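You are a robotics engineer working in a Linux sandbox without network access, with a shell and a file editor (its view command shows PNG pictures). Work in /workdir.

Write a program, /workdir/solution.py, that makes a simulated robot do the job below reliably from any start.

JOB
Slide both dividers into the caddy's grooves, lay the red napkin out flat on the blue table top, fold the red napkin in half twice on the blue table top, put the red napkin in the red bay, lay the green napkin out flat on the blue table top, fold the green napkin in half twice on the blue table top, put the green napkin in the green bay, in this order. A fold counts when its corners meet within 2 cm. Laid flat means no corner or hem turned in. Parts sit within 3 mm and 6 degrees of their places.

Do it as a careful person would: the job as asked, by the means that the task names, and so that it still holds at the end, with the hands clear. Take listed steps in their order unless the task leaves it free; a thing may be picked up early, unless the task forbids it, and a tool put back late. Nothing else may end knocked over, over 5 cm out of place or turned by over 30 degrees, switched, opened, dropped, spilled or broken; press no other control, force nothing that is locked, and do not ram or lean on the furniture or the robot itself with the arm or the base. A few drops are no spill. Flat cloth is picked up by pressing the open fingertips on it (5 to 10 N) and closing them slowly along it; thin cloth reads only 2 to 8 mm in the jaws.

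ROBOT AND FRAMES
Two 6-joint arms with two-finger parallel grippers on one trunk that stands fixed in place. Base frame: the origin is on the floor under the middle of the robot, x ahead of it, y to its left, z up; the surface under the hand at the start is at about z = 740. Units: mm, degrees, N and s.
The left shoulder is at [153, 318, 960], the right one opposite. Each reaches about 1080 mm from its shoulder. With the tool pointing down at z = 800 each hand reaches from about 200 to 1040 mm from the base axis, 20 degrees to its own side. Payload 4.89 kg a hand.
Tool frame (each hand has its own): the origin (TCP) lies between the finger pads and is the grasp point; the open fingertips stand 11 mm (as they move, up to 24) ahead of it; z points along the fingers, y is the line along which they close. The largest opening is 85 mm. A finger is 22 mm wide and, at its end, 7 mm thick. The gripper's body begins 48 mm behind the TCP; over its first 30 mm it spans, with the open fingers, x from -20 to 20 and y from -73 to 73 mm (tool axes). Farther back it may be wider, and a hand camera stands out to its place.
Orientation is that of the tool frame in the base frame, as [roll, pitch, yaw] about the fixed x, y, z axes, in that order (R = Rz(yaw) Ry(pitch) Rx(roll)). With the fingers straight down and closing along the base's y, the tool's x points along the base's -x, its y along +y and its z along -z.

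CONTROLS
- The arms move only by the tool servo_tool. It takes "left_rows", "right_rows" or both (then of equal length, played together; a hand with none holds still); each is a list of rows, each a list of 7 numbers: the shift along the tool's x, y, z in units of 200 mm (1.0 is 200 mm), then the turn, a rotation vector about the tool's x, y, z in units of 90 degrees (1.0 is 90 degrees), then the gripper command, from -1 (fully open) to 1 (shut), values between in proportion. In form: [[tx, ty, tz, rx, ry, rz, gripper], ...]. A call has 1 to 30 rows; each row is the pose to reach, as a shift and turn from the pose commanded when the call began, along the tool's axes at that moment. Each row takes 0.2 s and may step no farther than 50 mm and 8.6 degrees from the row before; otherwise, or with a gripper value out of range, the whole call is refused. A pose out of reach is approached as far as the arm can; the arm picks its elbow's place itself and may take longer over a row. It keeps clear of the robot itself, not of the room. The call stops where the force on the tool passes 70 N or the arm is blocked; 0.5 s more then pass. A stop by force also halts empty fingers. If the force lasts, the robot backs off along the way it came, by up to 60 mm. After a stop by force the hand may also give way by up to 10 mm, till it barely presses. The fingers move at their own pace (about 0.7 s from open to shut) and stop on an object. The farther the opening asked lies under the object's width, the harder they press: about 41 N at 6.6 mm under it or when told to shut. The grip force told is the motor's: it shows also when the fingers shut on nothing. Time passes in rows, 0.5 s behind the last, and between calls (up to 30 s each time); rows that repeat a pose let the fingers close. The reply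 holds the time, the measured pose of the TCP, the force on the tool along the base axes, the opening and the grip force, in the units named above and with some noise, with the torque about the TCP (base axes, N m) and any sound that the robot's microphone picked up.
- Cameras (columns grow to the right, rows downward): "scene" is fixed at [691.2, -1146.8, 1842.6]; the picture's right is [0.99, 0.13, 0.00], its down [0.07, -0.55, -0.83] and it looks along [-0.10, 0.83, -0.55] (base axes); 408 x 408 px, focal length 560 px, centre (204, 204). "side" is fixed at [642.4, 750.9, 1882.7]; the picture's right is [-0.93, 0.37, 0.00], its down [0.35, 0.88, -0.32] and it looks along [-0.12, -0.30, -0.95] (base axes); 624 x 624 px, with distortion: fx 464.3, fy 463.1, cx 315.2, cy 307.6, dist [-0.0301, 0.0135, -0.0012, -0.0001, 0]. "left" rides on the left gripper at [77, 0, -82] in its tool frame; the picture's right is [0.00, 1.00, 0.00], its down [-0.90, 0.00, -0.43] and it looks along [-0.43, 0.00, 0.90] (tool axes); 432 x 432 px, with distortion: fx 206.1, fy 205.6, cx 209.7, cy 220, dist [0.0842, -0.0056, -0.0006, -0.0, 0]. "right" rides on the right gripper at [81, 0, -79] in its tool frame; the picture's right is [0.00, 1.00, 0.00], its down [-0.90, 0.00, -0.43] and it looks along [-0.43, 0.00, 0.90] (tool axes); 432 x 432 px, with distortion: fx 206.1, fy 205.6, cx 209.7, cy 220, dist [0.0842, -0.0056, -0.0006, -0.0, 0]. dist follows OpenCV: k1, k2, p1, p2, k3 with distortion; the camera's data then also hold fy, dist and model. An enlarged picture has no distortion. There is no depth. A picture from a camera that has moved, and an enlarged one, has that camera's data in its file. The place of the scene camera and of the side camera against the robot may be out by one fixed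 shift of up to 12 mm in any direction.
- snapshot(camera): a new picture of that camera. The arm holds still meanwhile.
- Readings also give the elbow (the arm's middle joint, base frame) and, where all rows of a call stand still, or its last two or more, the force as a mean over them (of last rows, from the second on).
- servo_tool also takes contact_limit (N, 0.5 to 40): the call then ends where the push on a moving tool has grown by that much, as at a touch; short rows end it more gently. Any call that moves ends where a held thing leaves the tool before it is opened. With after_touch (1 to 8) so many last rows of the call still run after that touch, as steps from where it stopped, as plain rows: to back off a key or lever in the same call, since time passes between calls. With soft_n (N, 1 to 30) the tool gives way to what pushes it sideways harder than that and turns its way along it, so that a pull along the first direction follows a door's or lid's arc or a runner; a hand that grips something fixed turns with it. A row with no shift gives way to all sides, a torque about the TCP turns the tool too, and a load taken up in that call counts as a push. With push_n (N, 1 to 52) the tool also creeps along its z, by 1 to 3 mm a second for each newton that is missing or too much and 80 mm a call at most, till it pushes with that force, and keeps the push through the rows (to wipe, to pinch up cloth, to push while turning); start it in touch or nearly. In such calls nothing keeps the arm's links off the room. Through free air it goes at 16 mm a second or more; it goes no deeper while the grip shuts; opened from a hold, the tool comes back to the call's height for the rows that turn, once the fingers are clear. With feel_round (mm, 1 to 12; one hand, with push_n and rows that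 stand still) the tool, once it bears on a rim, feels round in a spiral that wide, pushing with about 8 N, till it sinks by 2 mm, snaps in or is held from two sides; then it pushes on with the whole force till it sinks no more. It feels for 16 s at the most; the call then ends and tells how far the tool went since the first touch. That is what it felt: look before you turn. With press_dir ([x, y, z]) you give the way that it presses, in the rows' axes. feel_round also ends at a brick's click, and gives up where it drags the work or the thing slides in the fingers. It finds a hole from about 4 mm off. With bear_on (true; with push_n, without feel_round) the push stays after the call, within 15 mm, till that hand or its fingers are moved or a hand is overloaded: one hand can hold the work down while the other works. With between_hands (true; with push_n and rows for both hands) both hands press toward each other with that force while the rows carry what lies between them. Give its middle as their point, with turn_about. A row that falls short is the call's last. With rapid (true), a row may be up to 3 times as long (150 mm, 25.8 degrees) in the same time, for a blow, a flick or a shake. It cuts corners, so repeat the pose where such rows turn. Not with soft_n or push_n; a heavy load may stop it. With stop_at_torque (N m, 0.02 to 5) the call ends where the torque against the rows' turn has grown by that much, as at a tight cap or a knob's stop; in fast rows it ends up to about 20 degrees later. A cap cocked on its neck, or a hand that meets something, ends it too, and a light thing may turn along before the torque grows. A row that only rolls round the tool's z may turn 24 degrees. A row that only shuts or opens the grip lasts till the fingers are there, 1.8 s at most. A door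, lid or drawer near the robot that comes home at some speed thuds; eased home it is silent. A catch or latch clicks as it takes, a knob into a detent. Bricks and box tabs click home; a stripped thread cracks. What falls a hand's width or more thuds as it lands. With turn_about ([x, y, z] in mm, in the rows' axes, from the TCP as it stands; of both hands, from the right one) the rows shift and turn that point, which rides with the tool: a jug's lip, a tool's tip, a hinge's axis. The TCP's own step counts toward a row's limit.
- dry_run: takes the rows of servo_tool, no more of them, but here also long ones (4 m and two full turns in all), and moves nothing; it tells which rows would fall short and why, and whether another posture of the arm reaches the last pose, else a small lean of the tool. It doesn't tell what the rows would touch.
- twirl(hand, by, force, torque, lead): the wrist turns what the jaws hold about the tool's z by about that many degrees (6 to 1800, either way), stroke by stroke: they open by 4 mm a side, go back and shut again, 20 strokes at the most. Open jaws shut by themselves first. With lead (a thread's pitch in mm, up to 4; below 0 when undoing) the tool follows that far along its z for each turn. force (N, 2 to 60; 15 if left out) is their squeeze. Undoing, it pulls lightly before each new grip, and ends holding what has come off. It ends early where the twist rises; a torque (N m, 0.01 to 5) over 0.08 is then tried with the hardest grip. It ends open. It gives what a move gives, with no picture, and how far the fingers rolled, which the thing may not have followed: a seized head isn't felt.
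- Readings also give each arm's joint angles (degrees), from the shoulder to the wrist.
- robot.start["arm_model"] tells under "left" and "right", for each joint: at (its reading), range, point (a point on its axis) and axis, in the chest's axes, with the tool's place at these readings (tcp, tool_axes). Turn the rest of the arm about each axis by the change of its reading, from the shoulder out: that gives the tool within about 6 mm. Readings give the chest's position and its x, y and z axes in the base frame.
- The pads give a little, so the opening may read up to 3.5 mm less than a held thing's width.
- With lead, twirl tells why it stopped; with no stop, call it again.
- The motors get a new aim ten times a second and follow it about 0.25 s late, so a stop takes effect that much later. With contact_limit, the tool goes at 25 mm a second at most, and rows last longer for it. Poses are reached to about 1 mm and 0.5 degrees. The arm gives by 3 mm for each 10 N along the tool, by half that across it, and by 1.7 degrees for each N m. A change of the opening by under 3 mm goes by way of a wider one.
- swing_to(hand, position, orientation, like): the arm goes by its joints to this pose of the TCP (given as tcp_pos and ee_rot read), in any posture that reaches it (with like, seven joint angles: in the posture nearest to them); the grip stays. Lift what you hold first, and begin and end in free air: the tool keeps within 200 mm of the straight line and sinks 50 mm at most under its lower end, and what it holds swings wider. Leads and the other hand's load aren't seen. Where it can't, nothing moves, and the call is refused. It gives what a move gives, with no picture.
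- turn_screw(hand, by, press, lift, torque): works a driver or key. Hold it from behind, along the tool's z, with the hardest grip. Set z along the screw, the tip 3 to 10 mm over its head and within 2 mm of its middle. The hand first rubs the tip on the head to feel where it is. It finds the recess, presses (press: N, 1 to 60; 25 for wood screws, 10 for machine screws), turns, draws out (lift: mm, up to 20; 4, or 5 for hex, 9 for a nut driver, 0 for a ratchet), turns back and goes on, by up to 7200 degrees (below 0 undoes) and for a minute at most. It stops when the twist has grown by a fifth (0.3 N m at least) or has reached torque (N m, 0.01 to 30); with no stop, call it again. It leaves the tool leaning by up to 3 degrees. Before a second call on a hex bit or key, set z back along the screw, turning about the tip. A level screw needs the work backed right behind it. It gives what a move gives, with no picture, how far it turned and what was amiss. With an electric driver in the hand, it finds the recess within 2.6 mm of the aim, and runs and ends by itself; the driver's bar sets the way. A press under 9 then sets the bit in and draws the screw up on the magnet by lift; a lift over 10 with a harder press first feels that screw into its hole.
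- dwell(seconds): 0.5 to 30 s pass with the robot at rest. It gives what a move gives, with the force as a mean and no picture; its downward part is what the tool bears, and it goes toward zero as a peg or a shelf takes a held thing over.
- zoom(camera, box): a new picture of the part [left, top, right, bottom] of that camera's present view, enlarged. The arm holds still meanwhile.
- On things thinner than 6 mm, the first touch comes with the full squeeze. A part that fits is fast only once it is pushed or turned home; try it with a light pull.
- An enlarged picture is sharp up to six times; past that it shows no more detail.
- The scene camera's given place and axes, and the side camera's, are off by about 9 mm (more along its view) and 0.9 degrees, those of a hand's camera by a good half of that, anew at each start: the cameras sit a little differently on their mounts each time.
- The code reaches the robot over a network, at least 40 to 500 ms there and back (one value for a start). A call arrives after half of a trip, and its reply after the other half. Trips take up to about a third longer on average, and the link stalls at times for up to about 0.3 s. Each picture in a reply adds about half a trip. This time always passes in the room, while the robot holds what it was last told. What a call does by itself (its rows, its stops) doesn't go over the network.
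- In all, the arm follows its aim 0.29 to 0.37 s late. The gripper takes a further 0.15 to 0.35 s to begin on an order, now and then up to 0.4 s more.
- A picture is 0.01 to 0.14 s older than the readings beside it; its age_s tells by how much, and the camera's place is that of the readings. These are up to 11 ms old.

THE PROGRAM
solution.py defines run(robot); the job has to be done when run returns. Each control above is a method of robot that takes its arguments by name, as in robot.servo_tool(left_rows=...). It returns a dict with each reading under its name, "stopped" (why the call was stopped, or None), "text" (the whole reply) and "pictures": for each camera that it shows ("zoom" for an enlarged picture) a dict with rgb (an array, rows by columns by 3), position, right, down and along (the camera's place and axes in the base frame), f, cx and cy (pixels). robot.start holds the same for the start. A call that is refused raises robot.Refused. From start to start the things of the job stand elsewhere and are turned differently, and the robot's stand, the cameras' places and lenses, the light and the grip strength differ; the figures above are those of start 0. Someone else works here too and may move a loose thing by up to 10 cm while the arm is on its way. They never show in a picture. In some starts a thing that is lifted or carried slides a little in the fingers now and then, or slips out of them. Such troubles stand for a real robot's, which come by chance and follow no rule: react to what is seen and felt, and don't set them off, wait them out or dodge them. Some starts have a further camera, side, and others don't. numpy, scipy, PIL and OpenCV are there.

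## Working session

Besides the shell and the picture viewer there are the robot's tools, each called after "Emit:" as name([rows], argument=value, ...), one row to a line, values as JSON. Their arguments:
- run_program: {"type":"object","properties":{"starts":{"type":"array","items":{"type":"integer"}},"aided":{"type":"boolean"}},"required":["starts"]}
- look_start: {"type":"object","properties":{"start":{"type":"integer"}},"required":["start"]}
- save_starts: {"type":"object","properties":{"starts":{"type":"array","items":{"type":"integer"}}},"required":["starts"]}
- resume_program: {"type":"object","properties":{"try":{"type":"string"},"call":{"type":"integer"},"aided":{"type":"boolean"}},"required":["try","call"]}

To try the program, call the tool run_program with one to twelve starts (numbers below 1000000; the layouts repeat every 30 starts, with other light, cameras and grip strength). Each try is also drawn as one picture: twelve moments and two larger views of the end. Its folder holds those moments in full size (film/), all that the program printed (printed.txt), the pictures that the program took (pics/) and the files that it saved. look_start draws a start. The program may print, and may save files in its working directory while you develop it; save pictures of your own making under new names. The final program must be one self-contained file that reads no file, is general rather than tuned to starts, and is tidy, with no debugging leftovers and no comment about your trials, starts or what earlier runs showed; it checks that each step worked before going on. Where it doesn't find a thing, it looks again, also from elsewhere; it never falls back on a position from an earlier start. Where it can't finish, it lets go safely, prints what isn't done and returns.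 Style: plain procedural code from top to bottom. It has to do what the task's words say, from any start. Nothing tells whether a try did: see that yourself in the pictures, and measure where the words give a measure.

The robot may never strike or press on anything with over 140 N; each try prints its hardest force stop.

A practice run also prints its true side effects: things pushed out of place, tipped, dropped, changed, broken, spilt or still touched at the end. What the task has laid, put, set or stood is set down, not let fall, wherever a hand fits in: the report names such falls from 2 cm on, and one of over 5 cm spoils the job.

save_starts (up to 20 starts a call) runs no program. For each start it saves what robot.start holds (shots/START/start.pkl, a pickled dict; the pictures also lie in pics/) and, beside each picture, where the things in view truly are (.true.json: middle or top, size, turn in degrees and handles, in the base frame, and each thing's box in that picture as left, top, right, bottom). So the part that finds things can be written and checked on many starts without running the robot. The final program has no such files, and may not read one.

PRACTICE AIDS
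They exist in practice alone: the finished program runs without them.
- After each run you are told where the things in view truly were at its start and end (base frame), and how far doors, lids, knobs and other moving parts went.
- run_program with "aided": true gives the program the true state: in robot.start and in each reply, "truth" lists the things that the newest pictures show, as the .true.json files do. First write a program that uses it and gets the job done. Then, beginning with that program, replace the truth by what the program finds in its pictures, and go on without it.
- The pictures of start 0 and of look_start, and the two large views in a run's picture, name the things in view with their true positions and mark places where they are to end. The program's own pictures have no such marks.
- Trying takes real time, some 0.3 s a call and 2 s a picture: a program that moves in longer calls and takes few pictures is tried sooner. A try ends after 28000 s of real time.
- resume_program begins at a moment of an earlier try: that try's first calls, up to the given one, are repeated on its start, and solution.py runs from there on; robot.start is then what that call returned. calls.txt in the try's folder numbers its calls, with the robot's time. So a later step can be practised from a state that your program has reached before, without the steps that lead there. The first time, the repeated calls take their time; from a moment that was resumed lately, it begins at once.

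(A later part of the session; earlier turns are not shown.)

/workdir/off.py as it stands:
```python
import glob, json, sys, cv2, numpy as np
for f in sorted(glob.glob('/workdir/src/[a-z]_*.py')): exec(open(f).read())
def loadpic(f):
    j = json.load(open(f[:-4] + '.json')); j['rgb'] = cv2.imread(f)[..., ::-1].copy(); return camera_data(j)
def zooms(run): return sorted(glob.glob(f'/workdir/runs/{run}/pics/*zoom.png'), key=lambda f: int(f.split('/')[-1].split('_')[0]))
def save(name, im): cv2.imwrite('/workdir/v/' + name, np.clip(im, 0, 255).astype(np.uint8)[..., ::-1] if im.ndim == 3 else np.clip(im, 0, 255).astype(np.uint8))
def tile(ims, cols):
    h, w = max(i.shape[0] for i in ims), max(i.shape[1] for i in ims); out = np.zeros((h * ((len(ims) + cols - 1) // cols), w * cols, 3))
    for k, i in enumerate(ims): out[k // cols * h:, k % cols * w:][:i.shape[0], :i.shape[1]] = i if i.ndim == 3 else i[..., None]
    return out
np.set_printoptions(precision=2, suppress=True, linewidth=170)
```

```bash
cd /workdir && cat src/f_cloth.py src/g_handle.py
```

```text
# ---------------------------------------------------------------- seeing a napkin

NAPKIN, CHECK = 300, 11.5  # the side of a napkin and of one of its checks


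def cloth_view(picture, colour, low, high, step=1.0):
    """A top view of the table with the mask and the outline of one napkin, or None if it is not there."""
    view = top_view(picture, low, high, world['z'] + 1, step)
    view['seen'] &= (view['pixels'][..., 1] < picture['fingers']) & on_table(view['places'], 2)
    view['seen'] &= cv2.remap(caddy_pixels(picture, 3), view['pixels'], None, cv2.INTER_NEAREST) == 0
    tint = felt_colour(view['rgb'], colour) * view['seen']
    dyed = ndimage.binary_opening(tint > 0.2, np.ones((int(4 / step), int(4 / step))))
    if dyed.sum() * step ** 2 < 500:
        return None
    mask = ((warmth(view) > 0.09) | (tint > 0.25)) & (tint > -0.25) & view['seen']
    mask &= ndimage.distance_transform_edt(~dyed) * step < 19
    mask = ndimage.binary_opening(ndimage.binary_fill_holes(ndimage.binary_closing(mask)))
    return with_outline(dict(view, picture=picture), largest(mask), colour)


def with_outline(view, mask, colour):
    """Add to a top view what a napkin's mask tells, or return None if that is too small."""
    step = view['step']
    if mask.sum() * step ** 2 < 1000:
        return None
    view['mask'] = mask
    view['ink'] = -np.log(view['rgb'][..., 1 if colour == 'red' else 0] + 10)
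    view['area'] = mask.sum() * step ** 2 / NAPKIN ** 2
    view['middle'] = view['places'][mask].mean(0)
    border = ndimage.gaussian_filter1d(outline(mask)[:, ::-1] * step + view['origin'], 1 / step, axis=0, mode='wrap')
    run = vec(0, np.cumsum(norm(np.diff(border, axis=0))))
    view['outline'] = np.stack([np.interp(np.arange(0, run[-1]), run, border[:, k]) for k in (0, 1)], 1)
    return view


def bay_view(picture, colour):
    """A top view of a bay with the outline of the cloth in it, or None."""
    middle = bay_middle(world['caddy'], colour)
    view = top_view(picture, middle[:2] - 130, middle[:2] + 130, middle[2] + 3)
    inside = beyond_edges(view['places'], colour, world['caddy']).max(-1) < -3
    pale = ndimage.binary_opening((felt_colour(view['rgb'], colour) < 0.4) & inside, iterations=2)
    return with_outline(view, largest(ndimage.binary_closing(pale, np.ones((17, 17)))), colour)


def photo_from_above(hand, centre, size, yaw=0):
    """A picture of a square of the table."""
    height = max(size / 1.1, 240)
    place = vec(centre) + (77 - 0.19 * height) * towards(yaw)
    go(hand, to(z=max(aim[hand][2], world['z'] + 100)), to(place, world['z'] + height - 106, yaw, (0, 0), 85))
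    return photo(hand, square(centre, size, world['z']))


def look(hand, colour, centre, size, yaw=0):
    """Look for a napkin on a square of the table."""
    return cloth_view(photo_from_above(hand, centre, size, yaw), colour, vec(centre) - size * 0.6, vec(centre) + size * 0.6)


def height_of(pictures, points):
    """How high the cloth lies over these points of the table, by matching its checks in two pictures."""
    heights, matches = np.arange(0, 20, 0.5), []
    greys = [cv2.GaussianBlur(picture['rgb'].astype(np.float32).mean(-1), (0, 0), 1) for picture in pictures]
    for height in heights:
        places = np.column_stack([points, np.full(len(points), world['z'] + height)])
        shades = [ndimage.map_coordinates(grey, project(picture, places).T[::-1], order=1) for grey, picture in zip(greys, pictures)]
        matches.append(np.corrcoef(shades)[0, 1])
    return heights[np.argmax(matches)]


def fit_line(points):
    middle = points.mean(0)
    direction = np.linalg.svd(points - middle, full_matrices=False)[2][0]
    return middle, direction * np.sign(direction @ (points[-1] - points[0]))


def meeting_point(view, index, steps):
    """Where the outline's two straight stretches on either side of a point would meet, and their two directions."""
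    border = view['outline']
    (p, one), (q, other) = (fit_line(border[(index + way * steps) % len(border)]) for way in (1, -1))
    if abs(cross(one, other)) < 0.75:
        return None, None
    return p + one * cross(q - p, other) / cross(one, other), np.array([one, other])


def hem_corner(view, near):
    """The corner that two long hems make about the point near, and by how much the cloth ends short of it."""
    tip, hems = meeting_point(view, np.argmin(norm(view['outline'] - near)), np.arange(38, 88))
    if tip is None:
        return None
    return dict(tip=tip, inward=heading(hems.sum(0)), short=norm(view['outline'] - tip).min(), skew=abs(hems[0] @ hems[1]))


def trueness(view, corner, along, inside):
    """To what share the checks run the way of a corner's hems at a place this far along its right and its left hem."""
    hems = towards(corner['inward'] - 45), towards(corner['inward'] + 45)
    offsets = view['places'][view['mask']] - (corner['tip'] + along * hems[0] + inside * hems[1])
    weights = np.exp(-(norm(offsets) / 10) ** 2 / 2) + 1e-12
    ink = view['ink'][view['mask']] - np.average(view['ink'][view['mask']], weights=weights)
    waves = [np.average(ink * np.exp(1j * np.pi / CHECK * offsets @ hem), weights=weights) for hem in hems]
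    return 2 * norm(np.abs(waves)) ** 2 / (np.average(ink ** 2, weights=weights) + 1e-9)


def sharp_bends(view, reach):
    """The points at which the outline, taken this far to either side, bends outward the most."""
    border = view['outline']
    before, after = np.roll(border, reach, 0) - border, np.roll(border, -reach, 0) - border
    sense = np.sign(cross(border, np.roll(border, -1, 0)).sum())
    angles = np.degrees(np.arctan2(cross(after, before) * sense, (before * after).sum(1))) % 360
    return np.flatnonzero((angles == ndimage.minimum_filter1d(angles, reach + 3, mode='wrap')) & (angles < 130))


def sound_pairs(view):
    """The pairs of neighbouring corners that lie spread out, each as left and right when at the far side."""
    corners = [hem_corner(view, view['outline'][index]) for index in sharp_bends(view, 70)]
    corners = [dict(corner, true=trueness(view, corner, 42, 42)) for corner in corners if corner]
    corners = [corner for corner in corners if corner['short'] < 36 and corner['skew'] < 0.33 and corner['true'] > 0.4]
    for sharp in find_corners(view):
        for corner in corners:
            if sharp['score'] > 0.75 and norm(sharp['tip'] - corner['tip']) < 16:
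                corner.update(tip=sharp['tip'], short=0, sharp=True)
    return [(left, right) for left in corners for right in corners
            if 265 < norm(left['tip'] - right['tip']) < 325
            and abs(wrap(heading(right['tip'] - left['tip']) - 45 - left['inward'])) < 20
            and abs(wrap(heading(left['tip'] - right['tip']) + 45 - right['inward'])) < 20]


def end_at(view, tip):
    """An end of the napkin, with the heading that leads into the cloth from there."""
    near = view['mask'] & (norm(view['places'] - tip) < 80)
    return dict(tip=tip, inward=heading(view['places'][near].mean(0) - tip))


def hem_lengths(view, corner):
    """How far the outline runs straight on from a corner, on its right and on its left."""
    lengths = []
    for turn in (-45, 45):
        offsets = view['outline'] - corner['tip']
        index = np.argmin(norm(offsets - 12 * towards(corner['inward'] + turn)))
        way = np.sign(norm(offsets[(index + 5) % len(offsets)]) - norm(offsets[index - 5]))
        run = offsets[(index + int(way or 1) * np.arange(280)) % len(offsets)]
        bent = [abs(cross(unit(run[k] - run[0]), run[:k] - run[0])).max() > 2 + k / 60 for k in range(10, 280, 3)]
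        lengths.append(norm(run[10 + 3 * np.argmax(bent + [True]) - 3]))
    return vec(lengths)


def match_checks(view, tip, hems):
    """How well the three by three checks at a tip match those at a napkin's corner."""
    first, second = np.meshgrid(*[(np.arange(12) + 0.5) / 4] * 2, indexing='ij')
    matches = []
    for sizes in np.dstack(np.meshgrid(*[CHECK * vec(0.78, 0.89, 1, 1.1)] * 2)).reshape(-1, 2, 1):
        ink = sample(view, view['ink'], tip + np.dstack([first, second]) @ (hems * sizes))
        for odd in ((0, 0), (0, 1), (1, 0), (1, 1)):
            pattern = (first.astype(int) + odd[0]) % 2 + (second.astype(int) + odd[1]) % 2
            matches.append(np.corrcoef(ink.ravel(), pattern.ravel())[0, 1])
    return max(matches)


def find_corners(view):
    """The napkin's own corners that lie free on the table, the surest first."""
    corners = []
    for index in sharp_bends(view, 12):
        fits = []
        for reach in (16, 30):
            tip, hems = meeting_point(view, index, np.arange(3, reach))
            if tip is not None and norm(tip - view['outline'][index]) < 6:
                fits.append(dict(tip=tip, inward=heading(hems.sum(0)), score=match_checks(view, tip, hems)))
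        corners += sorted(fits, key=lambda fit: -fit['score'])[:1]
    return sorted((corner for corner in corners if corner['score'] > 0.6), key=lambda corner: -corner['score'])


def fit_box(view, axis):
    """The napkin's outline as a box: its middle, its heading near axis, and its sizes along and across that."""
    axis = wrap(cv2.minAreaRect(view['outline'].astype(np.float32))[2], axis - 45, 90)
    axes = np.array([towards(axis), towards(axis + 90)])
    low, high = np.percentile(view['outline'] @ axes.T, [10, 90], axis=0)
    return (low + high) / 2 @ axes, axis, high - low


def stripe_waves(view):
    """Per axis of a spread napkin's box, the stripes as a complex wave; its phase tells how far they are shifted."""
    middle, axis, _ = view['box']
    inside = view['mask'] * 1.0
    level = ndimage.gaussian_filter(view['ink'] * inside, 12) / (ndimage.gaussian_filter(inside, 12) + 1e-6)
    carriers = [np.exp(-1j * np.pi / CHECK * (view['places'] - middle) @ towards(axis + turn)) for turn in (0, 90)]
    return [ndimage.gaussian_filter((view['ink'] - level) * inside * carrier, 10) for carrier in carriers]


def rumple(view):
    """By what share the checks of a spread napkin are squeezed or skewed, at each place."""
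    slopes = [np.angle(np.roll(wave, -1, k) / (wave + 1e-9)) * CHECK / np.pi for wave in stripe_waves(view) for k in (0, 1)]
    return norm(np.dstack(slopes)) * ndimage.binary_erosion(view['mask'], iterations=12)


def midline(view):
    """The two ends of the line between the checks that parts a flat napkin in half, the left one first."""
    middle, axis, sizes = view['box']
    along, across = towards(axis), towards(axis + 90)
    ahead, aside = (view['outline'] - middle) @ along, (view['outline'] - middle) @ across
    hems, inward = view['outline'][abs(aside) < 100], np.outer(-np.sign(ahead[abs(aside) < 100]), along)
    darker = (sample(view, view['ink'], hems + 7 * inward) - sample(view, view['ink'], hems + 18 * inward)) @ inward @ along
    wave, ends = stripe_waves(view)[0], []
    for side in (1, -1):
        hem = middle + np.median(aside[(abs(ahead) < 20) & (side * aside > 0)]) * across
        phase = np.angle(sample(view, wave, [hem - 20 * side * across])[0] * np.sign(darker) * -1j)
        ends.append(hem - phase * CHECK / np.pi * along)
    return ends


# ---------------------------------------------------------------- handling cloth

def spot(point, yaw, slide=(0, 0), lean=(0, 0)):
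    """Where a pinch ends. With slide, one finger stays at the point and the other opens that way."""
    return dict(point=vec(point), yaw=yaw, slide=vec(slide), lean=vec(lean))


def finger_path(place, openings, depth):
    """Waypoints that keep the fingertips this deep under the cloth's face while the opening changes."""
    z = world['z'] + 1 - depth + 11 * np.sin(np.radians(norm(place['lean'])))
    return [to(place['point'] + place['slide'] * opening / 2, z - tip_rise(opening), place['yaw'], place['lean'], opening)
            for opening in openings]


def holds_cloth(*hands, least=0.5):
    return all(reading(hand, 'gripper_width') > least for hand in hands)


def hover(spots, opening, height=70):
    """Bring the open fingertips just over their spots. Returns whether they got there."""
    if move({hand: finger_path(place, [opening], -height) + finger_path(place, [opening], -10)
             for hand, place in spots.items()}):
        return False
    settle(*spots, within=1.0)
    return True


def press(spots, opening):
    """Press the fingertips on the cloth. Returns the depth at which each hand presses with about 7 N."""
    move({hand: finger_path(place, [opening], 2.5) for hand, place in spots.items()}, step=4.5)
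    return {hand: 2.5 + np.clip((7 - reading(hand, 'force')[2]) / 2.5, -4, 2) for hand in spots}


def sweep(spots, opening, end):
    """Press the open fingertips on the cloth and close them along it. Returns why they stopped."""
    depth = press(spots, opening)
    openings = np.linspace(opening, end, int((opening - end) / 5) + 1)
    stopped = move({hand: finger_path(place, openings, depth[hand]) for hand, place in spots.items()})
    trace('shut', {hand: (round(depth[hand], 1), reading(hand, 'force')[2], reading(hand, 'gripper_width'), reading(hand, 'grip_force')) for hand in spots})
    return stopped


def tighten(hands, stopped=None):
    """Shut again the hands whose grip has not come to its full force."""
    for _ in range(2):
        loose = [hand for hand in hands if stopped or reading(hand, 'grip_force') < 15]
        if loose:
            stopped = go_all(loose, to(opening=4), to(opening=0), to(), to())
            trace('again', {hand: (reading(hand, 'gripper_width'), reading(hand, 'grip_force')) for hand in loose})


def pinch(spots, opening, tries=3):
    """Pinch the cloth up at a spot for each hand. Returns whether every hand has cloth."""
    for height in (70, 20, 20)[:tries]:
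        if not hover(spots, opening, height):
            return False
        tighten(spots, sweep(spots, opening, 0))
        spots = {hand: place for hand, place in spots.items() if not holds_cloth(hand, least=1.0)}
        if not spots:
            return True
        go_all(spots, to(opening=opening), to(by=(0, 0, 20)))
        opening += 6
    return False


def shove(start, way, opening):
    """Press on cloth with the fingertips and slide it from one spot through others. Returns whether that went well."""
    if not hover({'left': start}, opening):
        return False
    depth = press({'left': start}, opening)['left']
    go('left', *finger_path(start, [opening], depth))
    stopped = go('left', *[finger_path(place, [opening], depth)[0] for place in way], to(), step=14)
    go('left', to(by=(0, 0, 15)), step=15)
    go('left', to(z=world['z'] + 65))
    return not stopped


def carry(ways, step):
    """Move hands that hold cloth. Returns whether they got there and still hold it."""
    stopped = move(ways, step=step)
    trace('carried', {hand: (aim[hand][:3].round().tolist(), reading(hand, 'gripper_width')) for hand in ways})
    return not stopped and holds_cloth(*ways)


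def shake(hand):
    """Shake the folds out of cloth that hangs from a hand. Returns whether it still holds."""
    play({hand: [aim[hand] + vec(70 * side, np.zeros(6)) for side in (1, -1) * 4 + (0,) * 10]}, rapid=True)
    return holds_cloth(hand)


def abreast(gap, *poses):
    """Ways for both hands side by side. A pose is the middle, the height, the heading from right to left and a lean."""
    return {hand: [to(vec(middle) + side * gap / 2 * towards(axis), world['z'] + height, axis - 90 - 90 * side, lean or (0, 0))
                   for middle, height, axis, *lean in poses] for hand, side in HANDS.items()}


def smooth_out(slides, opening, pull=0):
    """Undo a pinch: open the fingers on the table, with the inner one still, so that the cloth is spread again."""
    spots = {hand: spot(aim[hand][:2], aim[hand][3], slide) for hand, slide in slides.items()}
    move({hand: finger_path(place, [0], 1.5) for hand, place in spots.items()}, step=3)
    move({hand: finger_path(place, np.repeat(np.arange(6, opening + 1, 6), 2), 2) for hand, place in spots.items()})
    if pull:
        go_all(slides, to(by=(pull, 0, 0)), step=6)
    go_all(slides, to(by=(0, 0, 12)), to(by=(0, 0, 60)), step=15)


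def trail(hand, length=390, twist=0, shaken=False):
    """Lift the cloth that one hand holds clear of the table and draw it out along it. Returns whether it still holds."""
    z = world['z']
    start, bearing, yaw = (vec(410, 240), 44, twist - 45) if hand == 'left' else (vec(760, 240), 152, 62)
    clear = vec(max(aim[hand][0], 430), np.clip(aim[hand][1], 260, 520))
    lift = [to(z=max(aim[hand][2], z + 160)), to(clear, z + length + 55, lean=(0, 0)), to(start, z + length + 45, yaw), *[to()] * 4]
    lay = [to(start + ahead * towards(bearing), z + height)
           for ahead, height in ((8, length), (length - 10, 40), (length + (44 if hand == 'left' else 0), 6))]
    if shaken:
        if not (carry({hand: lift[:2] + [to((560, 380))]}, 40) and shake(hand)):
            return False
        lift = lift[2:]
    return carry({hand: lift}, 40) and carry({hand: lay}, 35)


def set_free(hand, twist=0):
    """Set a trailed corner down so that its tip falls ahead of the hand, and undo the pinch."""
    ahead = aim[hand][3] + 90
    go(hand, to(z=world['z'] + 80), to(aim[hand][:2] - 60 * towards(ahead - twist), world['z'] + 6), step=15)
    smooth_out({hand: towards(ahead)}, 42)


def put_down():
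    """Lay whatever cloth the hands hold on the table, let go of it and rise clear."""
    holding = [hand for hand in HANDS if aim[hand][6] < 5 and holds_cloth(hand, least=0.3)]
    lifted = [hand for hand in holding if aim[hand][2] > world['z'] + 25 or not on_table(aim[hand][:2], 60)]
    trace('put down', holding, lifted)
    if lifted and not all(on_table(aim[hand][:2], 60) for hand in holding):
        go_all(HANDS, to(z=world['z'] + 340), to(by=(140, 0, 0), lean=(0, 0)), step=30)
    for hand in HANDS:
        if [hand] != lifted[:1]:
            go(hand, to(opening=40), to(), to(z=max(aim[hand][2], world['z'] + 130)))
            park(hand)
    if lifted:
        if trail(lifted[0]):
            set_free(lifted[0])
        go(lifted[0], to(opening=40), to(), to(z=max(aim[lifted[0]][2], world['z'] + 130)))
        park(lifted[0])
```

```bash
cd /workdir && cat brief.py seq.py; python3 brief.py 065; ls runs | tail -15
```

```text
import sys,re,glob,numpy as np
starts=sys.argv[2:] or sorted((int(d.split('start')[1]) for d in glob.glob(f'/workdir/runs/{sys.argv[1]}_start*')))
for s in starts:
    on=False; out=[]
    L=open(f'/workdir/runs/{sys.argv[1]}_start{s}/log.txt').read().split('\n')
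    for i,l in enumerate(L):
        if l.startswith('VARIANT'): on=True; out.append(f'\n#{s}'+re.findall(r"'colour': '(\w)",l)[0]); continue
        if not on: continue
        m=re.match(r'(\d+) \[\d+\] (.*)',l)
        if 'STOP' in l: out.append('STOP:'+('slip' if 'left the tool' in l else 'force' if 'force on' in l else 'reach '+''.join((re.findall(r'(\w+) hand out.*?\(row \d+: ([^(;]*)',l)+[('?',)])[0])[:30] if 'reach' in l else l[:60]))
        st=re.match(r'STATE \d+ (strip|packet|bay) (\[\[.*\]\]) ([\d.]+)',l)
        if st:
            c=np.array(eval(st[2])); d=np.sort(np.linalg.norm(c[:,None]-c,axis=2)[np.triu_indices(4,1)])
            out.append('<%d,%d>'%(d[0],d[1]) if st[1]=='strip' else '<<%d>>'%d[-1])
        if not m: continue
        t=m[2]
        if t.startswith('VIEW'):
            n=t.split()[1]
            if 'corner' not in n: out.append(('\n     ' if 'heap' in n and not out[-1].startswith('\n') else '')+n[:7]+(f'@{m[1]}' if 'heap' in n or 'strip' in n else '')+':'+t.split()[2].lstrip('0'))
        elif t.startswith('corner'): out.append('c%s'%(round(float(re.findall(r"'short': ([\d.]+)",t)[0])) if 'short' in t else 'None'))
        elif t.startswith('uncurl'): out.append('U'+t.split()[1])
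        elif t.startswith('rubbed'): out.append('R')
        elif t.startswith('note'): out.append(t[5:])
        elif t.startswith('shut') and 0:
            w=[x.split(', ')[2] for x in re.findall(r'\((.*?)\)',t)]
            if float(w[0])<15: out.append('p'+'/'.join(w))
        elif t.startswith('put down'): out.append('PUT')
    print(' '.join(out)[1:])
"""seq.py cols half px run:start:names ... : chosen VIEW moments"""
import sys; A=sys.argv[:]; sys.argv=['x']; __name__='m'; exec(open('/workdir/views.py').read())
ims=[]
for a in A[4:]:
    run,s,names=a.split(':')
    for n in names.split(','): ims+=[draw(f,int(A[2]),int(A[3])) for f in sorted(glob.glob(f'/workdir/runs/{run}_start{s}/*{n}*.pkl'))]
save('a.png',tile(ims,int(A[1])))
#120r 01_heap@202:.33 r211 hems[78. 58.] t0.58/0.34 g62/22/0 02_kite:.29 L341 [ 93. 121.] 03_tria:.48 sharp 04_laid:.99 r66 NEAR2/0.1/lean0 05_laid:.98 r74 FAR-1/1.2/lean0 06_laid:.74 r434 hems[129. 120.] t0.77/0.77 g16/52/45 07_kite:.37 L356 [0. 0.] 08_tria:.48 sharp 
     09_heap@549:.5 r318 hems[45. 36.] t0.68/0.74 g40/40/0 10_kite:.03 L195 [0. 0.] g40/40/0 11_kite:.08 L234 [0. 0.] g40/40/0 12_kite:.25 L338 [0. 0.] 13_tria:.43 sharp 14_laid:.83 r102 NEAR-16/0.1/lean0 STOP:slip 15_laid:1.0 r11 c5 c2 c9 19_side:.24 h6.2 S c15 21_side:.25 h3.0 I c11 23_side:.26 h5.0 S c9 c3 26_flat:.99 r56 NEAR0/0.7/lean0 STOP:force 27_laid:.97 r66 FAR-4/0.4/lean0 28_laid:1.01 r35 c0 c2 c3 c1 33_flat:1.01 r34 34_stri@1136:.53 <2,3> STOP:slip 35_alon:.48 a0 r3 [ 1. -4.] s2.3 36_pack:.27 <<15>> 37_edge:.25 a44 [-3. -0.] s4.0 38_bay:None <<19>> 39_bay:None <<18>> DONE 
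#120g 40_heap@1287:.26 r159 hems[98. 80.] t0.18/0.36 41_draw:.32 g16/52/45
#121r 01_heap@193:.33 r218 hems[78. 60.] t0.58/0.32 g62/22/0 02_kite:.3 L347 [ 87. 137.] 03_tria:.57 sharp 04_laid:.97 r67 NEAR-92/5.6/lean4 05_laid:.92 r119 FAR-1/0.6/lean0 STOP:slip 06_laid:1.0 r78 NEAR1/2.2/lean0 07_laid:.91 r217 FAR8/0.3/lean0 08_laid:1.0 r35 c21 10_side:.24 h4.0 I c2 c1 c1 c5 15_flat:1.0 r16 16_stri@625:.53 <7,14> STOP:slip 17_alon:.48 a0 r5 [6. 0.] s2.3 18_pack:.27 <<12>> STOP:slip 19_edge:.26 a45 [ 3. -1.] s4.3 20_bay:None <<17>> 21_bay:None <<18>> DONE 
#121g 22_heap@787:.26 r161 hems[98. 81.] t0.20/0.34 23_draw:.32 g16/52/45 STOP:slip PUT 
     24_heap@857:.39 r247 hems[ 62. 107.] t0.45/0.28 g16/52/45 25_kite:.3 L373 [ 31. 151.] 26_tria:.47 sharp 27_laid:1.01 r37 c1 c5 c1 c4 32_flat:1.01 r35 33_stri@1060:.53 <7,10> STOP:slip 34_alon:.48 a1 r0 [ 3. -2.] s2.4 35_pack:.27 <<13>> STOP:slip 36_edge:.25 a46 [3. 1.] s4.3 37_bay:None <<18>> 38_bay:None <<17>> DONE
#122r 01_heap@161:.33 r213 hems[75. 57.] t0.58/0.33 g62/22/0 02_kite:.27 L337 [ 94. 141.] 03_tria:.55 sharp 04_laid:1.05 r0 c4 c22 07_side:.25 h1.8 I c9 09_side:.25 h3.0 U1.6^8 c2 c1 c4 13_flat:1.06 r0 14_stri@412:.53 <1,2> STOP:slip 15_alon:.49 a0 r7 [7. 2.] s2.0 16_pack:.28 <<4>> 17_edge:.26 a42 [ 5. -1.] s3.2 18_bay:None <<9>> 19_bay:None <<9>> DONE 
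#122g 20_heap@566:.27 r164 hems[98. 81.] t0.18/0.36 21_draw:.32 g16/52/45 22_kite:.23 L321 [37. 37.] 23_tria:.45 sharp 24_laid:.93 r191 NEAR-12/0.3/lean0 25_laid:.96 r100 FAR-3/0.7/lean0 26_laid:.96 r125 NEAR-6/0.3/lean0 27_laid:1.02 r0 c2 c1 c1 c1 32_flat:1.02 r0 33_stri@959:.53 <4,11> STOP:slip 34_alon:.48 a0 r3 [3. 3.] s2.5 35_pack:.27 <<10>> 36_edge:.26 a44 [ 4. -1.] s3.7 37_bay:None <<11>> 38_bay:None <<10>> DONE
#123r 01_heap@153:.33 r212 hems[75. 60.] t0.55/0.30 g62/22/0 02_kite:.25 L347 [105.  75.] 03_tria:.59 sharp STOP:slip 04_laid:1.03 r0 c1 c0 c2 c1 09_flat:1.03 r0 10_stri@332:.53 <2,5> STOP:slip 11_alon:.49 a0 r3 [ 6. -2.] s3.1 12_pack:.28 <<7>> 13_edge:.26 a43 [ 7. -2.] s4.0 14_bay:None <<15>> 15_bay:None <<12>> DONE 
#123g 16_heap@486:.26 r160 hems[99. 81.] t0.21/0.34 17_draw:.32 g16/52/45 18_kite:.21 L313 [81. 25.] 19_tria:.49 blunt 20_laid:.77 r366 NEAR77/2.3/lean0 STOP:   STOP 631.3 stopped in row 9 (left hand): the arm was bloc STOP:reach rightthe arm would meet the ot STOP:reach rightthe arm would meet the ot PUT 21_laid:.76 r456 hems[205.  52.] t0.65/0.66 g58/18/-45 22_kite:.33 L321 [0. 0.] 23_tria:.6 sharp 24_laid:.99 r115 NEAR-3/0.6/lean0 STOP:slip 25_laid:1.01 r60 NEAR2/0.7/lean0 26_laid:1.02 r10 c5 c4 c9 30_side:.23 h2.0 I c4 c1 33_flat:1.01 r11 34_stri@991:.52 <8,15> 35_alon:.48 a0 r0 [2. 1.] s2.7 36_pack:.27 <<25>> STOP:slip 37_edge:.25 a43 [ 3. -4.] s4.3 38_bay:None <<24>> 39_bay:None <<24>> DONE
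#124r 01_heap@148:.33 r214 hems[75. 59.] t0.58/0.34 g62/22/0 02_kite:.21 L331 [0. 0.] 03_tria:.43 blunt 
     04_heap@259:.42 r269 hems[60. 84.] t0.75/0.68 g62/22/0 05_kite:.16 L291 [83. 87.] 06_tria:.54 blunt 
     07_heap@369:.5 r274 hems[227.  69.] t0.62/0.59 g58/18/-45 08_kite:.22 L350 [104.  59.] 09_tria:.51 sharp 
     10_heap@475:.51 r298 hems[143. 221.] t0.73/0.74 g16/52/45 11_kite:.2 L325 [0. 0.] 12_tria:.4 sharp PUT 
     13_heap@579:.25 r152 hems[ 42. 101.] t0.44/0.14 g16/52/45 14_kite:.07 L249 [ 48. 117.] g16/52/45 15_kite:.1 L277 [0. 0.] g40/40/0 16_kite:.12 L263 [0. 0.] 17_tria:.43 sharp 
     18_heap@792:.59 r375 NEAR72/1.7/lean6 STOP:reach leftthe arm would meet the oth STOP:reach leftthe arm would meet the oth 19_laid:.95 r82 FAR3/2.5/lean0 20_laid:1.0 r47 NEAR3/0.3/lean0 21_laid:1.02 r13 c3 c16 24_side:.28 h3.2 I c15 26_side:.27 h2.8 U2.2^8 c21 28_side:.3 h6.2 S c14 c3 c5 32_flat:1.02 r19 FAR-3/1.1/lean0 33_laid:1.04 r0 c2 c9 36_side:.27 h5.8 S c24 38_side:.29 h4.0 I c8 40_side:.3 h7.5 S c22 c0 c10 44_side:.23 h4.0 I c11
#125r 01_heap@145:.33 r219 hems[76. 60.] t0.60/0.36 g62/22/0 02_kite:.31 L347 [ 84. 140.] 03_tria:.56 sharp 04_laid:1.03 r29 NEAR-88/1.1/lean8 05_laid:1.02 r51 FAR-1/0.5/lean0 06_laid:1.04 r31 c0 c1 c5 c1 11_flat:1.04 r32 12_stri@414:.54 <5,7> STOP:slip 13_alon:.48 a1 r0 [ 2. -1.] s2.5 14_pack:.27 <<9>> 15_edge:.25 a44 [-1. -1.] s4.3 16_bay:None <<14>> 17_bay:None <<14>> DONE 
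#125g 18_heap@556:.27 r163 hems[99. 81.] t0.19/0.34 19_draw:.32 g16/52/45 20_kite:.22 L331 [0. 0.] 21_tria:.36 sharp STOP:slip 
     22_heap@680:.46 r301 hems[54. 37.] t0.54/0.63 g62/22/0 23_kite:.06 L235 [0. 0.] g40/40/0 24_kite:.22 L336 [0. 0.] 25_tria:.44 sharp 
     26_heap@842:.5 r315 hems[235. 235.] t0.78/0.78 g16/52/45 27_kite:.35 L352 [ 78. 102.] 28_tria:.49 blunt STOP:slip PUT 
     29_heap@959:.35 r174 hems[ 60. 141.] t0.79/0.62 g16/52/45 30_kite:.32 L353 [ 42. 137.] 31_tria:.34 blunt 32_laid:.95 r74 NEAR0/0.8/lean0 33_laid:.97 r56 FAR1/1.6/lean0 34_laid:1.04 r1 c2 c1 c3 c16 39_side:.28 h3.0 I c8 41_side:.28 h2.8 U2.0^8
#126r 01_heap@159:.33 r215 hems[75. 60.] t0.60/0.34 g62/22/0 02_kite:.31 L346 [ 84. 128.] 03_tria:.6 sharp 04_laid:1.02 r61 NEAR0/0.2/lean0 05_laid:1.02 r47 FAR0/0.3/lean0 06_laid:1.03 r27 c1 c2 c6 c0 11_flat:1.03 r27 12_stri@444:.53 <2,10> STOP:slip 13_alon:.49 a0 r6 [5. 3.] s2.3 14_pack:.28 <<6>> STOP:slip 15_edge:.27 a44 [ 5. -2.] s4.8 16_bay:None <<5>> 17_bay:None <<3>> DONE 
#126g 18_heap@598:.26 r161 hems[98. 83.] t0.21/0.31 19_draw:.32 g16/52/45 20_kite:.26 L362 [ 69. 123.] 21_tria:.33 sharp 22_laid:.87 r355 NEAR-2/0.1/lean0 23_laid:1.02 r10 c7 c5 c5 c1 28_flat:1.02 r10 29_stri@883:.52 <9,10> STOP:slip 30_alon:.47 a1 r0 [ 0. -1.] s2.0 31_pack:.27 <<23>> 32_edge:.25 a44 [ 1. -2.] s4.2 33_bay:None <<27>> 34_bay:None <<26>> DONE
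#127r 01_heap@149:.33 r213 hems[75. 60.] t0.59/0.36 g62/22/0 02_kite:.3 L348 [ 78. 119.] 03_tria:.59 sharp 04_laid:1.05 r0 c2 c11 07_side:.24 h2.0 I c42 09_side:.3 h8.5 S cNone cNone c1 13_flat:.86 r279 NEAR88/0.9/lean4 STOP:force 14_laid:.99 r94 NEAR86/0.9/lean7 15_laid:.93 r96 FAR0/0.5/lean0 16_laid:1.04 r2 c0 c1 c4 c8 21_side:.25 h1.8 I c5 23_flat:1.04 r3 24_stri@555:.53 <1,10> 25_alon:.48 a-2 r0 [ 5. -2.] s2.8 26_pack:.27 <<11>> 27_edge:.26 a43 [ 5. -5.] s3.7 28_bay:None <<8>> 29_bay:None <<7>> DONE 
#127g 30_heap@699:.26 r161 hems[98. 81.] t0.24/0.38 31_draw:.32 g16/52/45 32_kite:.29 L363 [76. 87.] 33_tria:.4 sharp 
     34_heap@830:.58 r189 hems[282.  42.] t0.43/0.72 g58/18/-45 35_kite:.23 L342 [81. 96.] 36_tria:.34 blunt 
     37_heap@944:.55 r250 hems[0. 0.] t0.21/0.22 g40/40/0 38_kite:.09 L210 [110.  92.] g58/18/-45 39_kite:.34 L332 [0. 0.] 40_tria:.5 sharp STOP:slip PUT 
     41_heap@1124:.44 r190 hems[ 60. 114.] t0.70/0.47 g16/52/45
#128r 01_heap@137:.33 r217 hems[78. 59.] t0.59/0.33 g62/22/0 02_kite:.33 L345 [140. 104.] 03_tria:.57 sharp 04_laid:1.02 r25 NEAR87/1.2/lean16 05_laid:1.02 r1 c4 c5 c22 09_side:.26 h2.2 I c10 11_side:.26 h5.5 S c19 13_side:.3 h1.8 U1.6^8 c9 c5 16_flat:1.03 r0 17_stri@424:.53 <4,6> STOP:slip 18_alon:.48 a1 r0 [ 4. -1.] s2.3 19_pack:.28 <<11>> STOP:slip 20_edge:.26 a44 [ 7. -4.] s4.1 21_bay:None <<10>> 22_bay:None <<10>> DONE 
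#128g 23_heap@566:.26 r159 hems[98. 80.] t0.20/0.33 24_draw:.31 g16/52/45 25_kite:.26 L317 [75. 43.] 26_tria:.57 sharp 27_laid:.76 r203 NEAR-25/0.7/lean0 28_laid:.95 r85 FAR-5/0.5/lean0 29_laid:.99 r32 c2 c1 c6 c4 34_flat:.99 r31 35_stri@853:.51 <7,8> STOP:slip 36_alon:.47 a0 r5 [3. 0.] s2.5 37_pack:.27 <<16>> 38_edge:.25 a42 [ 2. -5.] s4.3 39_bay:None <<21>> 40_bay:None <<21>> DONE
#129r 01_heap@155:.33 r211 hems[78. 59.] t0.55/0.30 g62/22/0 02_kite:.34 L345 [129. 129.] 03_tria:.55 sharp 04_laid:1.03 r27 NEAR-91/1.3/lean9 05_laid:1.02 r10 c3 c6 c1 c1 10_flat:1.02 r11 11_stri@373:.53 <2,10> STOP:slip 12_alon:.48 a0 r0 [ 2. -1.] s2.9 13_pack:.27 <<9>> 14_edge:.25 a43 [3. 0.] s4.1 15_bay:None <<16>> PUT fish1639 PUT fish260 PUT fish191 
     16_heap@609:.15 r85 hems[0. 0.] t0.40/0.29 g40/40/0 PUT 
     17_heap@656:.21 r130 hems[37. 54.] t0.25/0.56 g40/40/0 18_kite:.23 L313 [82. 51.] 19_tria:.38 PUT 
     20_heap@772:.61 r282 hems[ 55. 202.] t0.72/0.71 g16/52/45 21_kite:.18 L299 [0. 0.] 22_tria:.45 sharp 23_laid:.77 r150 NEAR-17/2.3/lean0 24_laid:.85 r117 hems[39. 84.] t0.66/0.70 g40/40/0 25_kite:.25 L338 [0. 0.] PUT 
     26_heap@1012:.23 r141 hems[0. 0.] t0.13/0.21 g40/40/0 27_kite:.26 L313 [0. 0.] 28_tria:.38 sharp 
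     29_heap@1137:.51 r354 hems[93. 51.] t0.23/0.07
#130r 01_heap@176:.33 r215 hems[77. 58.] t0.57/0.31 g62/22/0 02_kite:.28 L333 [111. 128.] 03_tria:.58 sharp 04_laid:1.03 r2 c1 c14 07_side:.28 h0.2 I c6 c0 c3 11_flat:1.03 r1 12_stri@399:.53 <2,13> STOP:slip 13_alon:.48 a0 r0 [ 3. -1.] s2.2 14_pack:.27 <<11>> 15_edge:.26 a43 [ 3. -1.] s4.1 16_bay:None <<9>> 17_bay:None <<7>> DONE 
#130g 18_heap@563:.26 r162 hems[99. 81.] t0.20/0.31 19_draw:.32 g16/52/45 STOP:slip PUT 
     20_heap@626:.31 r182 hems[0. 0.] t0.13/0.36 g40/40/0 21_kite:.09 L244 [78. 66.] g62/22/0 22_kite:.19 L284 [0. 0.] 23_tria:.38 sharp 24_laid:.71 r488 NEAR67/2.5/lean5 25_laid:1.0 r13 c24 27_side:.26 h4.8 STOP:slip I c4 c1 c12 31_side:.24 h1.5 I c8 33_side:.24 h0.5 U1.9^8 c3 c1 36_flat:1.02 r2 37_stri@1015:.53 <3,9> STOP:slip 38_alon:.47 a0 r0 [1. 1.] s2.9 39_pack:.27 <<11>> 40_edge:.25 a43 [1. 1.] s4.1 41_bay:None <<15>> 42_bay:None <<15>> DONE
#131r 01_heap@152:.33 r219 hems[78. 58.] t0.54/0.31 g62/22/0 02_kite:.29 L343 [ 96. 145.] 03_tria:.57 sharp 04_laid:1.03 r4 c2 c13 07_side:.27 h0.2 I c6 c3 c3 11_flat:1.03 r4 12_stri@356:.53 <1,17> STOP:slip 13_alon:.48 a0 r5 [2. 2.] s2.2 14_pack:.28 <<5>> 15_edge:.26 a43 [5. 0.] s3.7 16_bay:None <<7>> 17_bay:None <<7>> DONE 
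#131g 18_heap@501:.26 r161 hems[100.  81.] t0.17/0.31 19_draw:.32 g16/52/45 20_kite:.23 L316 [52. 57.] 21_tria:.54 sharp 22_laid:.92 r140 NEAR-13/0.2/lean0 23_laid:1.01 r12 c3 c6 c3 c2 28_flat:1.01 r11 29_stri@746:.52 <5,9> STOP:slip 30_alon:.48 a0 r0 [4. 1.] s2.0 31_pack:.27 <<9>> 32_edge:.25 a44 [1. 1.] s4.0 33_bay:None <<11>> 34_bay:None <<11>> DONE
064_start117
064_start118
064_start119
065_start120
065_start121
065_start122
065_start123
065_start124
065_start125
065_start126
065_start127
065_start128
065_start129
065_start130
065_start131
```

```bash
cd /workdir && cat views.py; python3 seq.py 5 190 380 065:123:33_flat,34_strip,35_along,36_packet,37_edge 065:126:28_flat,29_strip,30_along,31_packet,32_edge 065:128:34_flat,35_strip,36_along,37_packet,38_edge; for s in 123 126 128; do grep -a "STATE\|turn \|box" runs/065_start$s/log.txt | tail -22; echo; done
```

```text
"""views.py run tag [cols] [half]: top views of the saved VIEW moments with truth corners (cyan) and found ones (yellow)."""
exec(open('/workdir/off.py').read()); import pickle, re
def load(f):
    d = pickle.load(open(f, 'rb')); world.update(d['world']); return d
def files(run, tag): return sorted(glob.glob(f'/workdir/runs/{run}_start*/*_{tag}.pkl'), key=lambda f: (int(re.findall(r'start(\d+)', f)[0]), f))
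def draw(f, half=210, px=400):
    d = load(f); c = np.array(d['truth'][0], float) if d['truth'] else np.zeros((0, 3))
    mid = (d['box'][0] + d['box'][1]) / 2 if d['box'] else c[:, :2].mean(0); step = 2 * half / px
    v = cloth_view(d['picture'], d['colour'], mid - half, mid + half)
    if v and 'bay' not in f: mid = (v['outline'].min(0) + v['outline'].max(0)) / 2
    if 'bay' in f: mid = bay_middle(world['caddy'], d['colour'])[:2]
    im = np.ascontiguousarray(np.clip(top_view(d['picture'], mid - half, mid + half, 747 if 'bay' in f else 741, step)['rgb'], 0, 255).astype(np.uint8)[:px, :px])
    P = lambda p: tuple(int(k) for k in ((p[:2] - mid + half) / step)[::-1])
    for i, p in enumerate(c): cv2.circle(im, P(p), 3, (0, 255, 255), 1); cv2.putText(im, str(i), P(p + (-4, 4, 0)), 0, 0.45, (0, 0, 200), 1)
    for k in (find_corners(v) if v and 'bay' not in f else []): cv2.line(im, P(k['tip']), P(k['tip'] - 12 * towards(k['inward'])), (255, 255, 0), 1); cv2.putText(im, '%d' % (k['score'] * 100), P(k['tip'] - 22 * towards(k['inward']) + (4, -8)), 0, 0.4, (255, 255, 0), 1)
    cv2.putText(im, re.findall(r'start(\d+)', f)[0] + ' ' + f.split('/')[-1][:-4] + (' %.2f' % v['area'] if v else ''), (3, 13), 0, 0.45, (255, 255, 255), 1)
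    return im
if __name__ == '__main__':
    a = sys.argv; save('a.png', tile([draw(f, int(a[4]) if len(a) > 4 else 210, int(a[5]) if len(a) > 5 else 400) for t in a[2].split(',') for f in files(a[1], t)], int(a[3]) if len(a) > 3 else 4))
826 [2352] box (array([520. , 369.2]), -1.2350387573242188, array([298.8, 305. ])) 1.0
884 [2507] box (array([535.7, 384.4]), 4.942276477813721, array([302.2, 305.3])) 0.99
938 [2578] box (array([535.7, 385. ]), 5.029163837432861, array([302.4, 305.4])) 0.99
STATE 971 hang 1 [[279, 521, 769], [268, 511, 776], [275, 220, 780], [289, 223, 775]] 301.0 918.0 [2.0, 1.9]
STATE 991 strip [[467, 522, 741], [472, 511, 750], [475, 219, 743], [467, 217, 741]] 305.0 750.0 []
991 [2715] box (array([540.7, 364.9]), 89.80765533447266, array([306.3, 153.9])) 1.0
STATE 1016 along [[602, 793, 741], [591, 788, 750], [302, 783, 734], [308, 787, 726]] 300.0 750.0 []
1016 [2779] box (array([461.5, 718.9]), 0.00349705689586699, array([279.1, 153.8])) 1.0
1016 [2779] turn [598.1 790.8] [312. 732.] 0.0 [279.1 153.8]
STATE 1026 lifted [[602, 793, 741], [591, 788, 750], [300, 782, 742], [301, 785, 732]] 302.0 753.0 []
STATE 1029 clamped [[602, 793, 741], [591, 788, 750], [298, 783, 741], [300, 786, 732]] 304.0 753.0 [2.7]
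STATE 1050 packet [[602, 794, 741], [593, 789, 750], [597, 785, 750], [589, 787, 762]] 26.0 762.0 []
1050 [2867] box (array([526.5, 719.9]), -0.400604248046875, array([156.9, 155.2])) 1.0
STATE 1081 shoved [[289, 735, 724], [292, 731, 739], [292, 736, 746], [294, 729, 757]] 34.0 757.0 []
1081 [2937] box (array([390.6, 731.3]), 43.670562744140625, array([154.3, 157.3])) 0.94
STATE 1092 lifted [[289, 735, 754], [296, 732, 759], [295, 737, 759], [301, 730, 768]] 19.0 768.0 []
STATE 1095 clamped [[288, 736, 755], [290, 732, 757], [292, 737, 756], [290, 728, 757]] 9.0 757.0 [4.3]
STATE 1112 in [[661, 102, 792], [659, 97, 790], [662, 99, 788], [656, 93, 790]] 10.0 792.0 [3.3]
STATE 1121 bay [[640, 123, 747], [643, 115, 754], [648, 116, 756], [647, 106, 763]] 24.0 763.0 []
1121 [3069] box (array([715.6,  43. ]), -0.981025695800767, array([156.3, 154.5])) 1.01
STATE 1133 bay [[640, 123, 747], [643, 115, 754], [648, 116, 755], [647, 106, 763]] 24.0 763.0 []
1133 [3097] box (array([715.9,  43. ]), -1.1838226318359233, array([156.8, 154.7])) 1.01

749 [1949] box (array([613.7, 386.6]), -5.3536224365234375, array([291.4, 284.9])) 0.94
813 [2108] box (array([547.3, 337.5]), -8.339088439941406, array([302.7, 304.6])) 0.99
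845 [2145] box (array([546.9, 337.6]), -8.322494506835938, array([302.6, 304.6])) 0.99
STATE 862 hang 1 [[302, 222, 773], [297, 510, 772], [287, 510, 784], [276, 222, 772]] 289.0 921.0 [2.0, 1.8]
STATE 883 strip [[473, 218, 741], [471, 513, 742], [480, 512, 742], [472, 218, 751]] 295.0 751.0 []
883 [2252] box (array([544.2, 366.5]), 90.19301226735115, array([306.8, 154.2])) 1.0
STATE 907 along [[305, 781, 729], [595, 792, 741], [594, 783, 742], [300, 783, 743]] 295.0 750.0 []
907 [2321] box (array([463.8, 717.3]), 1.760848879814148, array([277.3, 153.5])) 0.99
907 [2321] turn [597.3 789.7] [315.  726.7] 1.76 [277.3 153.5]
STATE 916 lifted [[300, 779, 736], [595, 792, 741], [594, 783, 742], [301, 783, 751]] 295.0 751.0 []
STATE 920 clamped [[299, 779, 736], [595, 792, 741], [594, 783, 742], [301, 781, 751]] 296.0 753.0 [2.0]
STATE 943 packet [[589, 782, 761], [595, 792, 741], [595, 785, 742], [595, 789, 742]] 23.0 761.0 []
943 [2431] box (array([525.2, 718.1]), 0.8929343819618225, array([153.8, 154.7])) 1.01
STATE 976 shoved [[297, 733, 753], [296, 734, 723], [300, 739, 728], [295, 735, 730]] 30.0 753.0 []
976 [2496] box (array([392.3, 733.4]), 44.80807113647461, array([155.8, 155.4])) 0.93
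STATE 986 lifted [[304, 733, 767], [293, 735, 753], [295, 738, 753], [292, 734, 754]] 18.0 767.0 []
STATE 989 clamped [[294, 732, 756], [292, 734, 754], [293, 738, 754], [290, 733, 757]] 7.0 757.0 [4.2]
STATE 1008 in [[657, 98, 792], [659, 103, 793], [662, 104, 792], [658, 101, 794]] 8.0 794.0 [3.2]
STATE 1017 bay [[647, 108, 764], [628, 118, 747], [636, 118, 748], [642, 116, 751]] 27.0 764.0 []
1017 [2644] box (array([715.3,  50.7]), 5.33611536026001, array([160.2, 155.8])) 1.0
STATE 1030 bay [[647, 108, 763], [628, 118, 747], [636, 118, 748], [642, 116, 750]] 27.0 763.0 []
1030 [2668] box (array([715.4,  50.7]), 5.257965087890625, array([160.2, 155.5])) 1.0

737 [2010] box (array([536.8, 372.9]), 3.2498087882995605, array([291.4, 297.9])) 0.99
788 [2160] box (array([619.8, 380.6]), -4.4772186279296875, array([303.2, 300.9])) 0.98
817 [2195] box (array([619.6, 380.6]), -4.1324005126953125, array([302.9, 301.2])) 0.98
STATE 834 hang 1 [[277, 219, 775], [285, 506, 770], [276, 511, 776], [265, 211, 788]] 300.0 917.0 [1.9, 2.1]
STATE 853 strip [[474, 208, 752], [468, 510, 743], [473, 510, 750], [481, 210, 755]] 302.0 759.0 []
853 [2303] box (array([541. , 359.1]), 89.99898529052734, array([304.2, 152.1])) 1.0
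STATE 874 along [[297, 785, 746], [599, 790, 743], [600, 786, 749], [297, 778, 748]] 303.0 757.0 []
874 [2363] box (array([462. , 718.5]), 0.288532018661499, array([279.9, 151.9])) 1.0
874 [2364] turn [598.6 787.1] [312.  731.7] 0.29 [279.9 151.9]
STATE 884 lifted [[297, 786, 748], [599, 790, 743], [600, 786, 749], [299, 780, 753]] 303.0 757.0 []
STATE 887 clamped [[295, 785, 747], [599, 790, 743], [599, 786, 749], [297, 780, 753]] 304.0 754.0 [2.5]
STATE 907 packet [[593, 784, 748], [599, 791, 743], [600, 788, 747], [596, 775, 742]] 16.0 764.0 []
907 [2465] box (array([525. , 715.8]), 0.0, array([154., 156.])) 1.01
STATE 937 shoved [[294, 729, 738], [287, 733, 720], [283, 735, 733], [298, 740, 734]] 20.0 763.0 []
937 [2527] box (array([390.2, 730.3]), 42.39925003051758, array([158.8, 155.3])) 0.93
STATE 948 lifted [[292, 729, 759], [285, 733, 760], [285, 733, 762], [292, 736, 758]] 9.0 763.0 []
STATE 951 clamped [[290, 730, 759], [284, 733, 759], [283, 734, 760], [290, 737, 757]] 8.0 762.0 [4.3]
STATE 970 in [[660, 99, 795], [660, 105, 800], [660, 106, 802], [665, 105, 795]] 10.0 802.0 [2.9]
STATE 977 bay [[645, 113, 753], [627, 125, 751], [635, 124, 758], [648, 120, 750]] 22.0 767.0 []
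977 [2672] box (array([715.3,  52.6]), 2.2862348556518555, array([165.5, 160.5])) 0.99
STATE 989 bay [[644, 114, 753], [627, 125, 751], [635, 125, 757], [648, 120, 749]] 22.0 767.0 []
989 [2694] box (array([714.7,  52.6]), 2.5018789768218994, array([165. , 160.5])) 0.99
```

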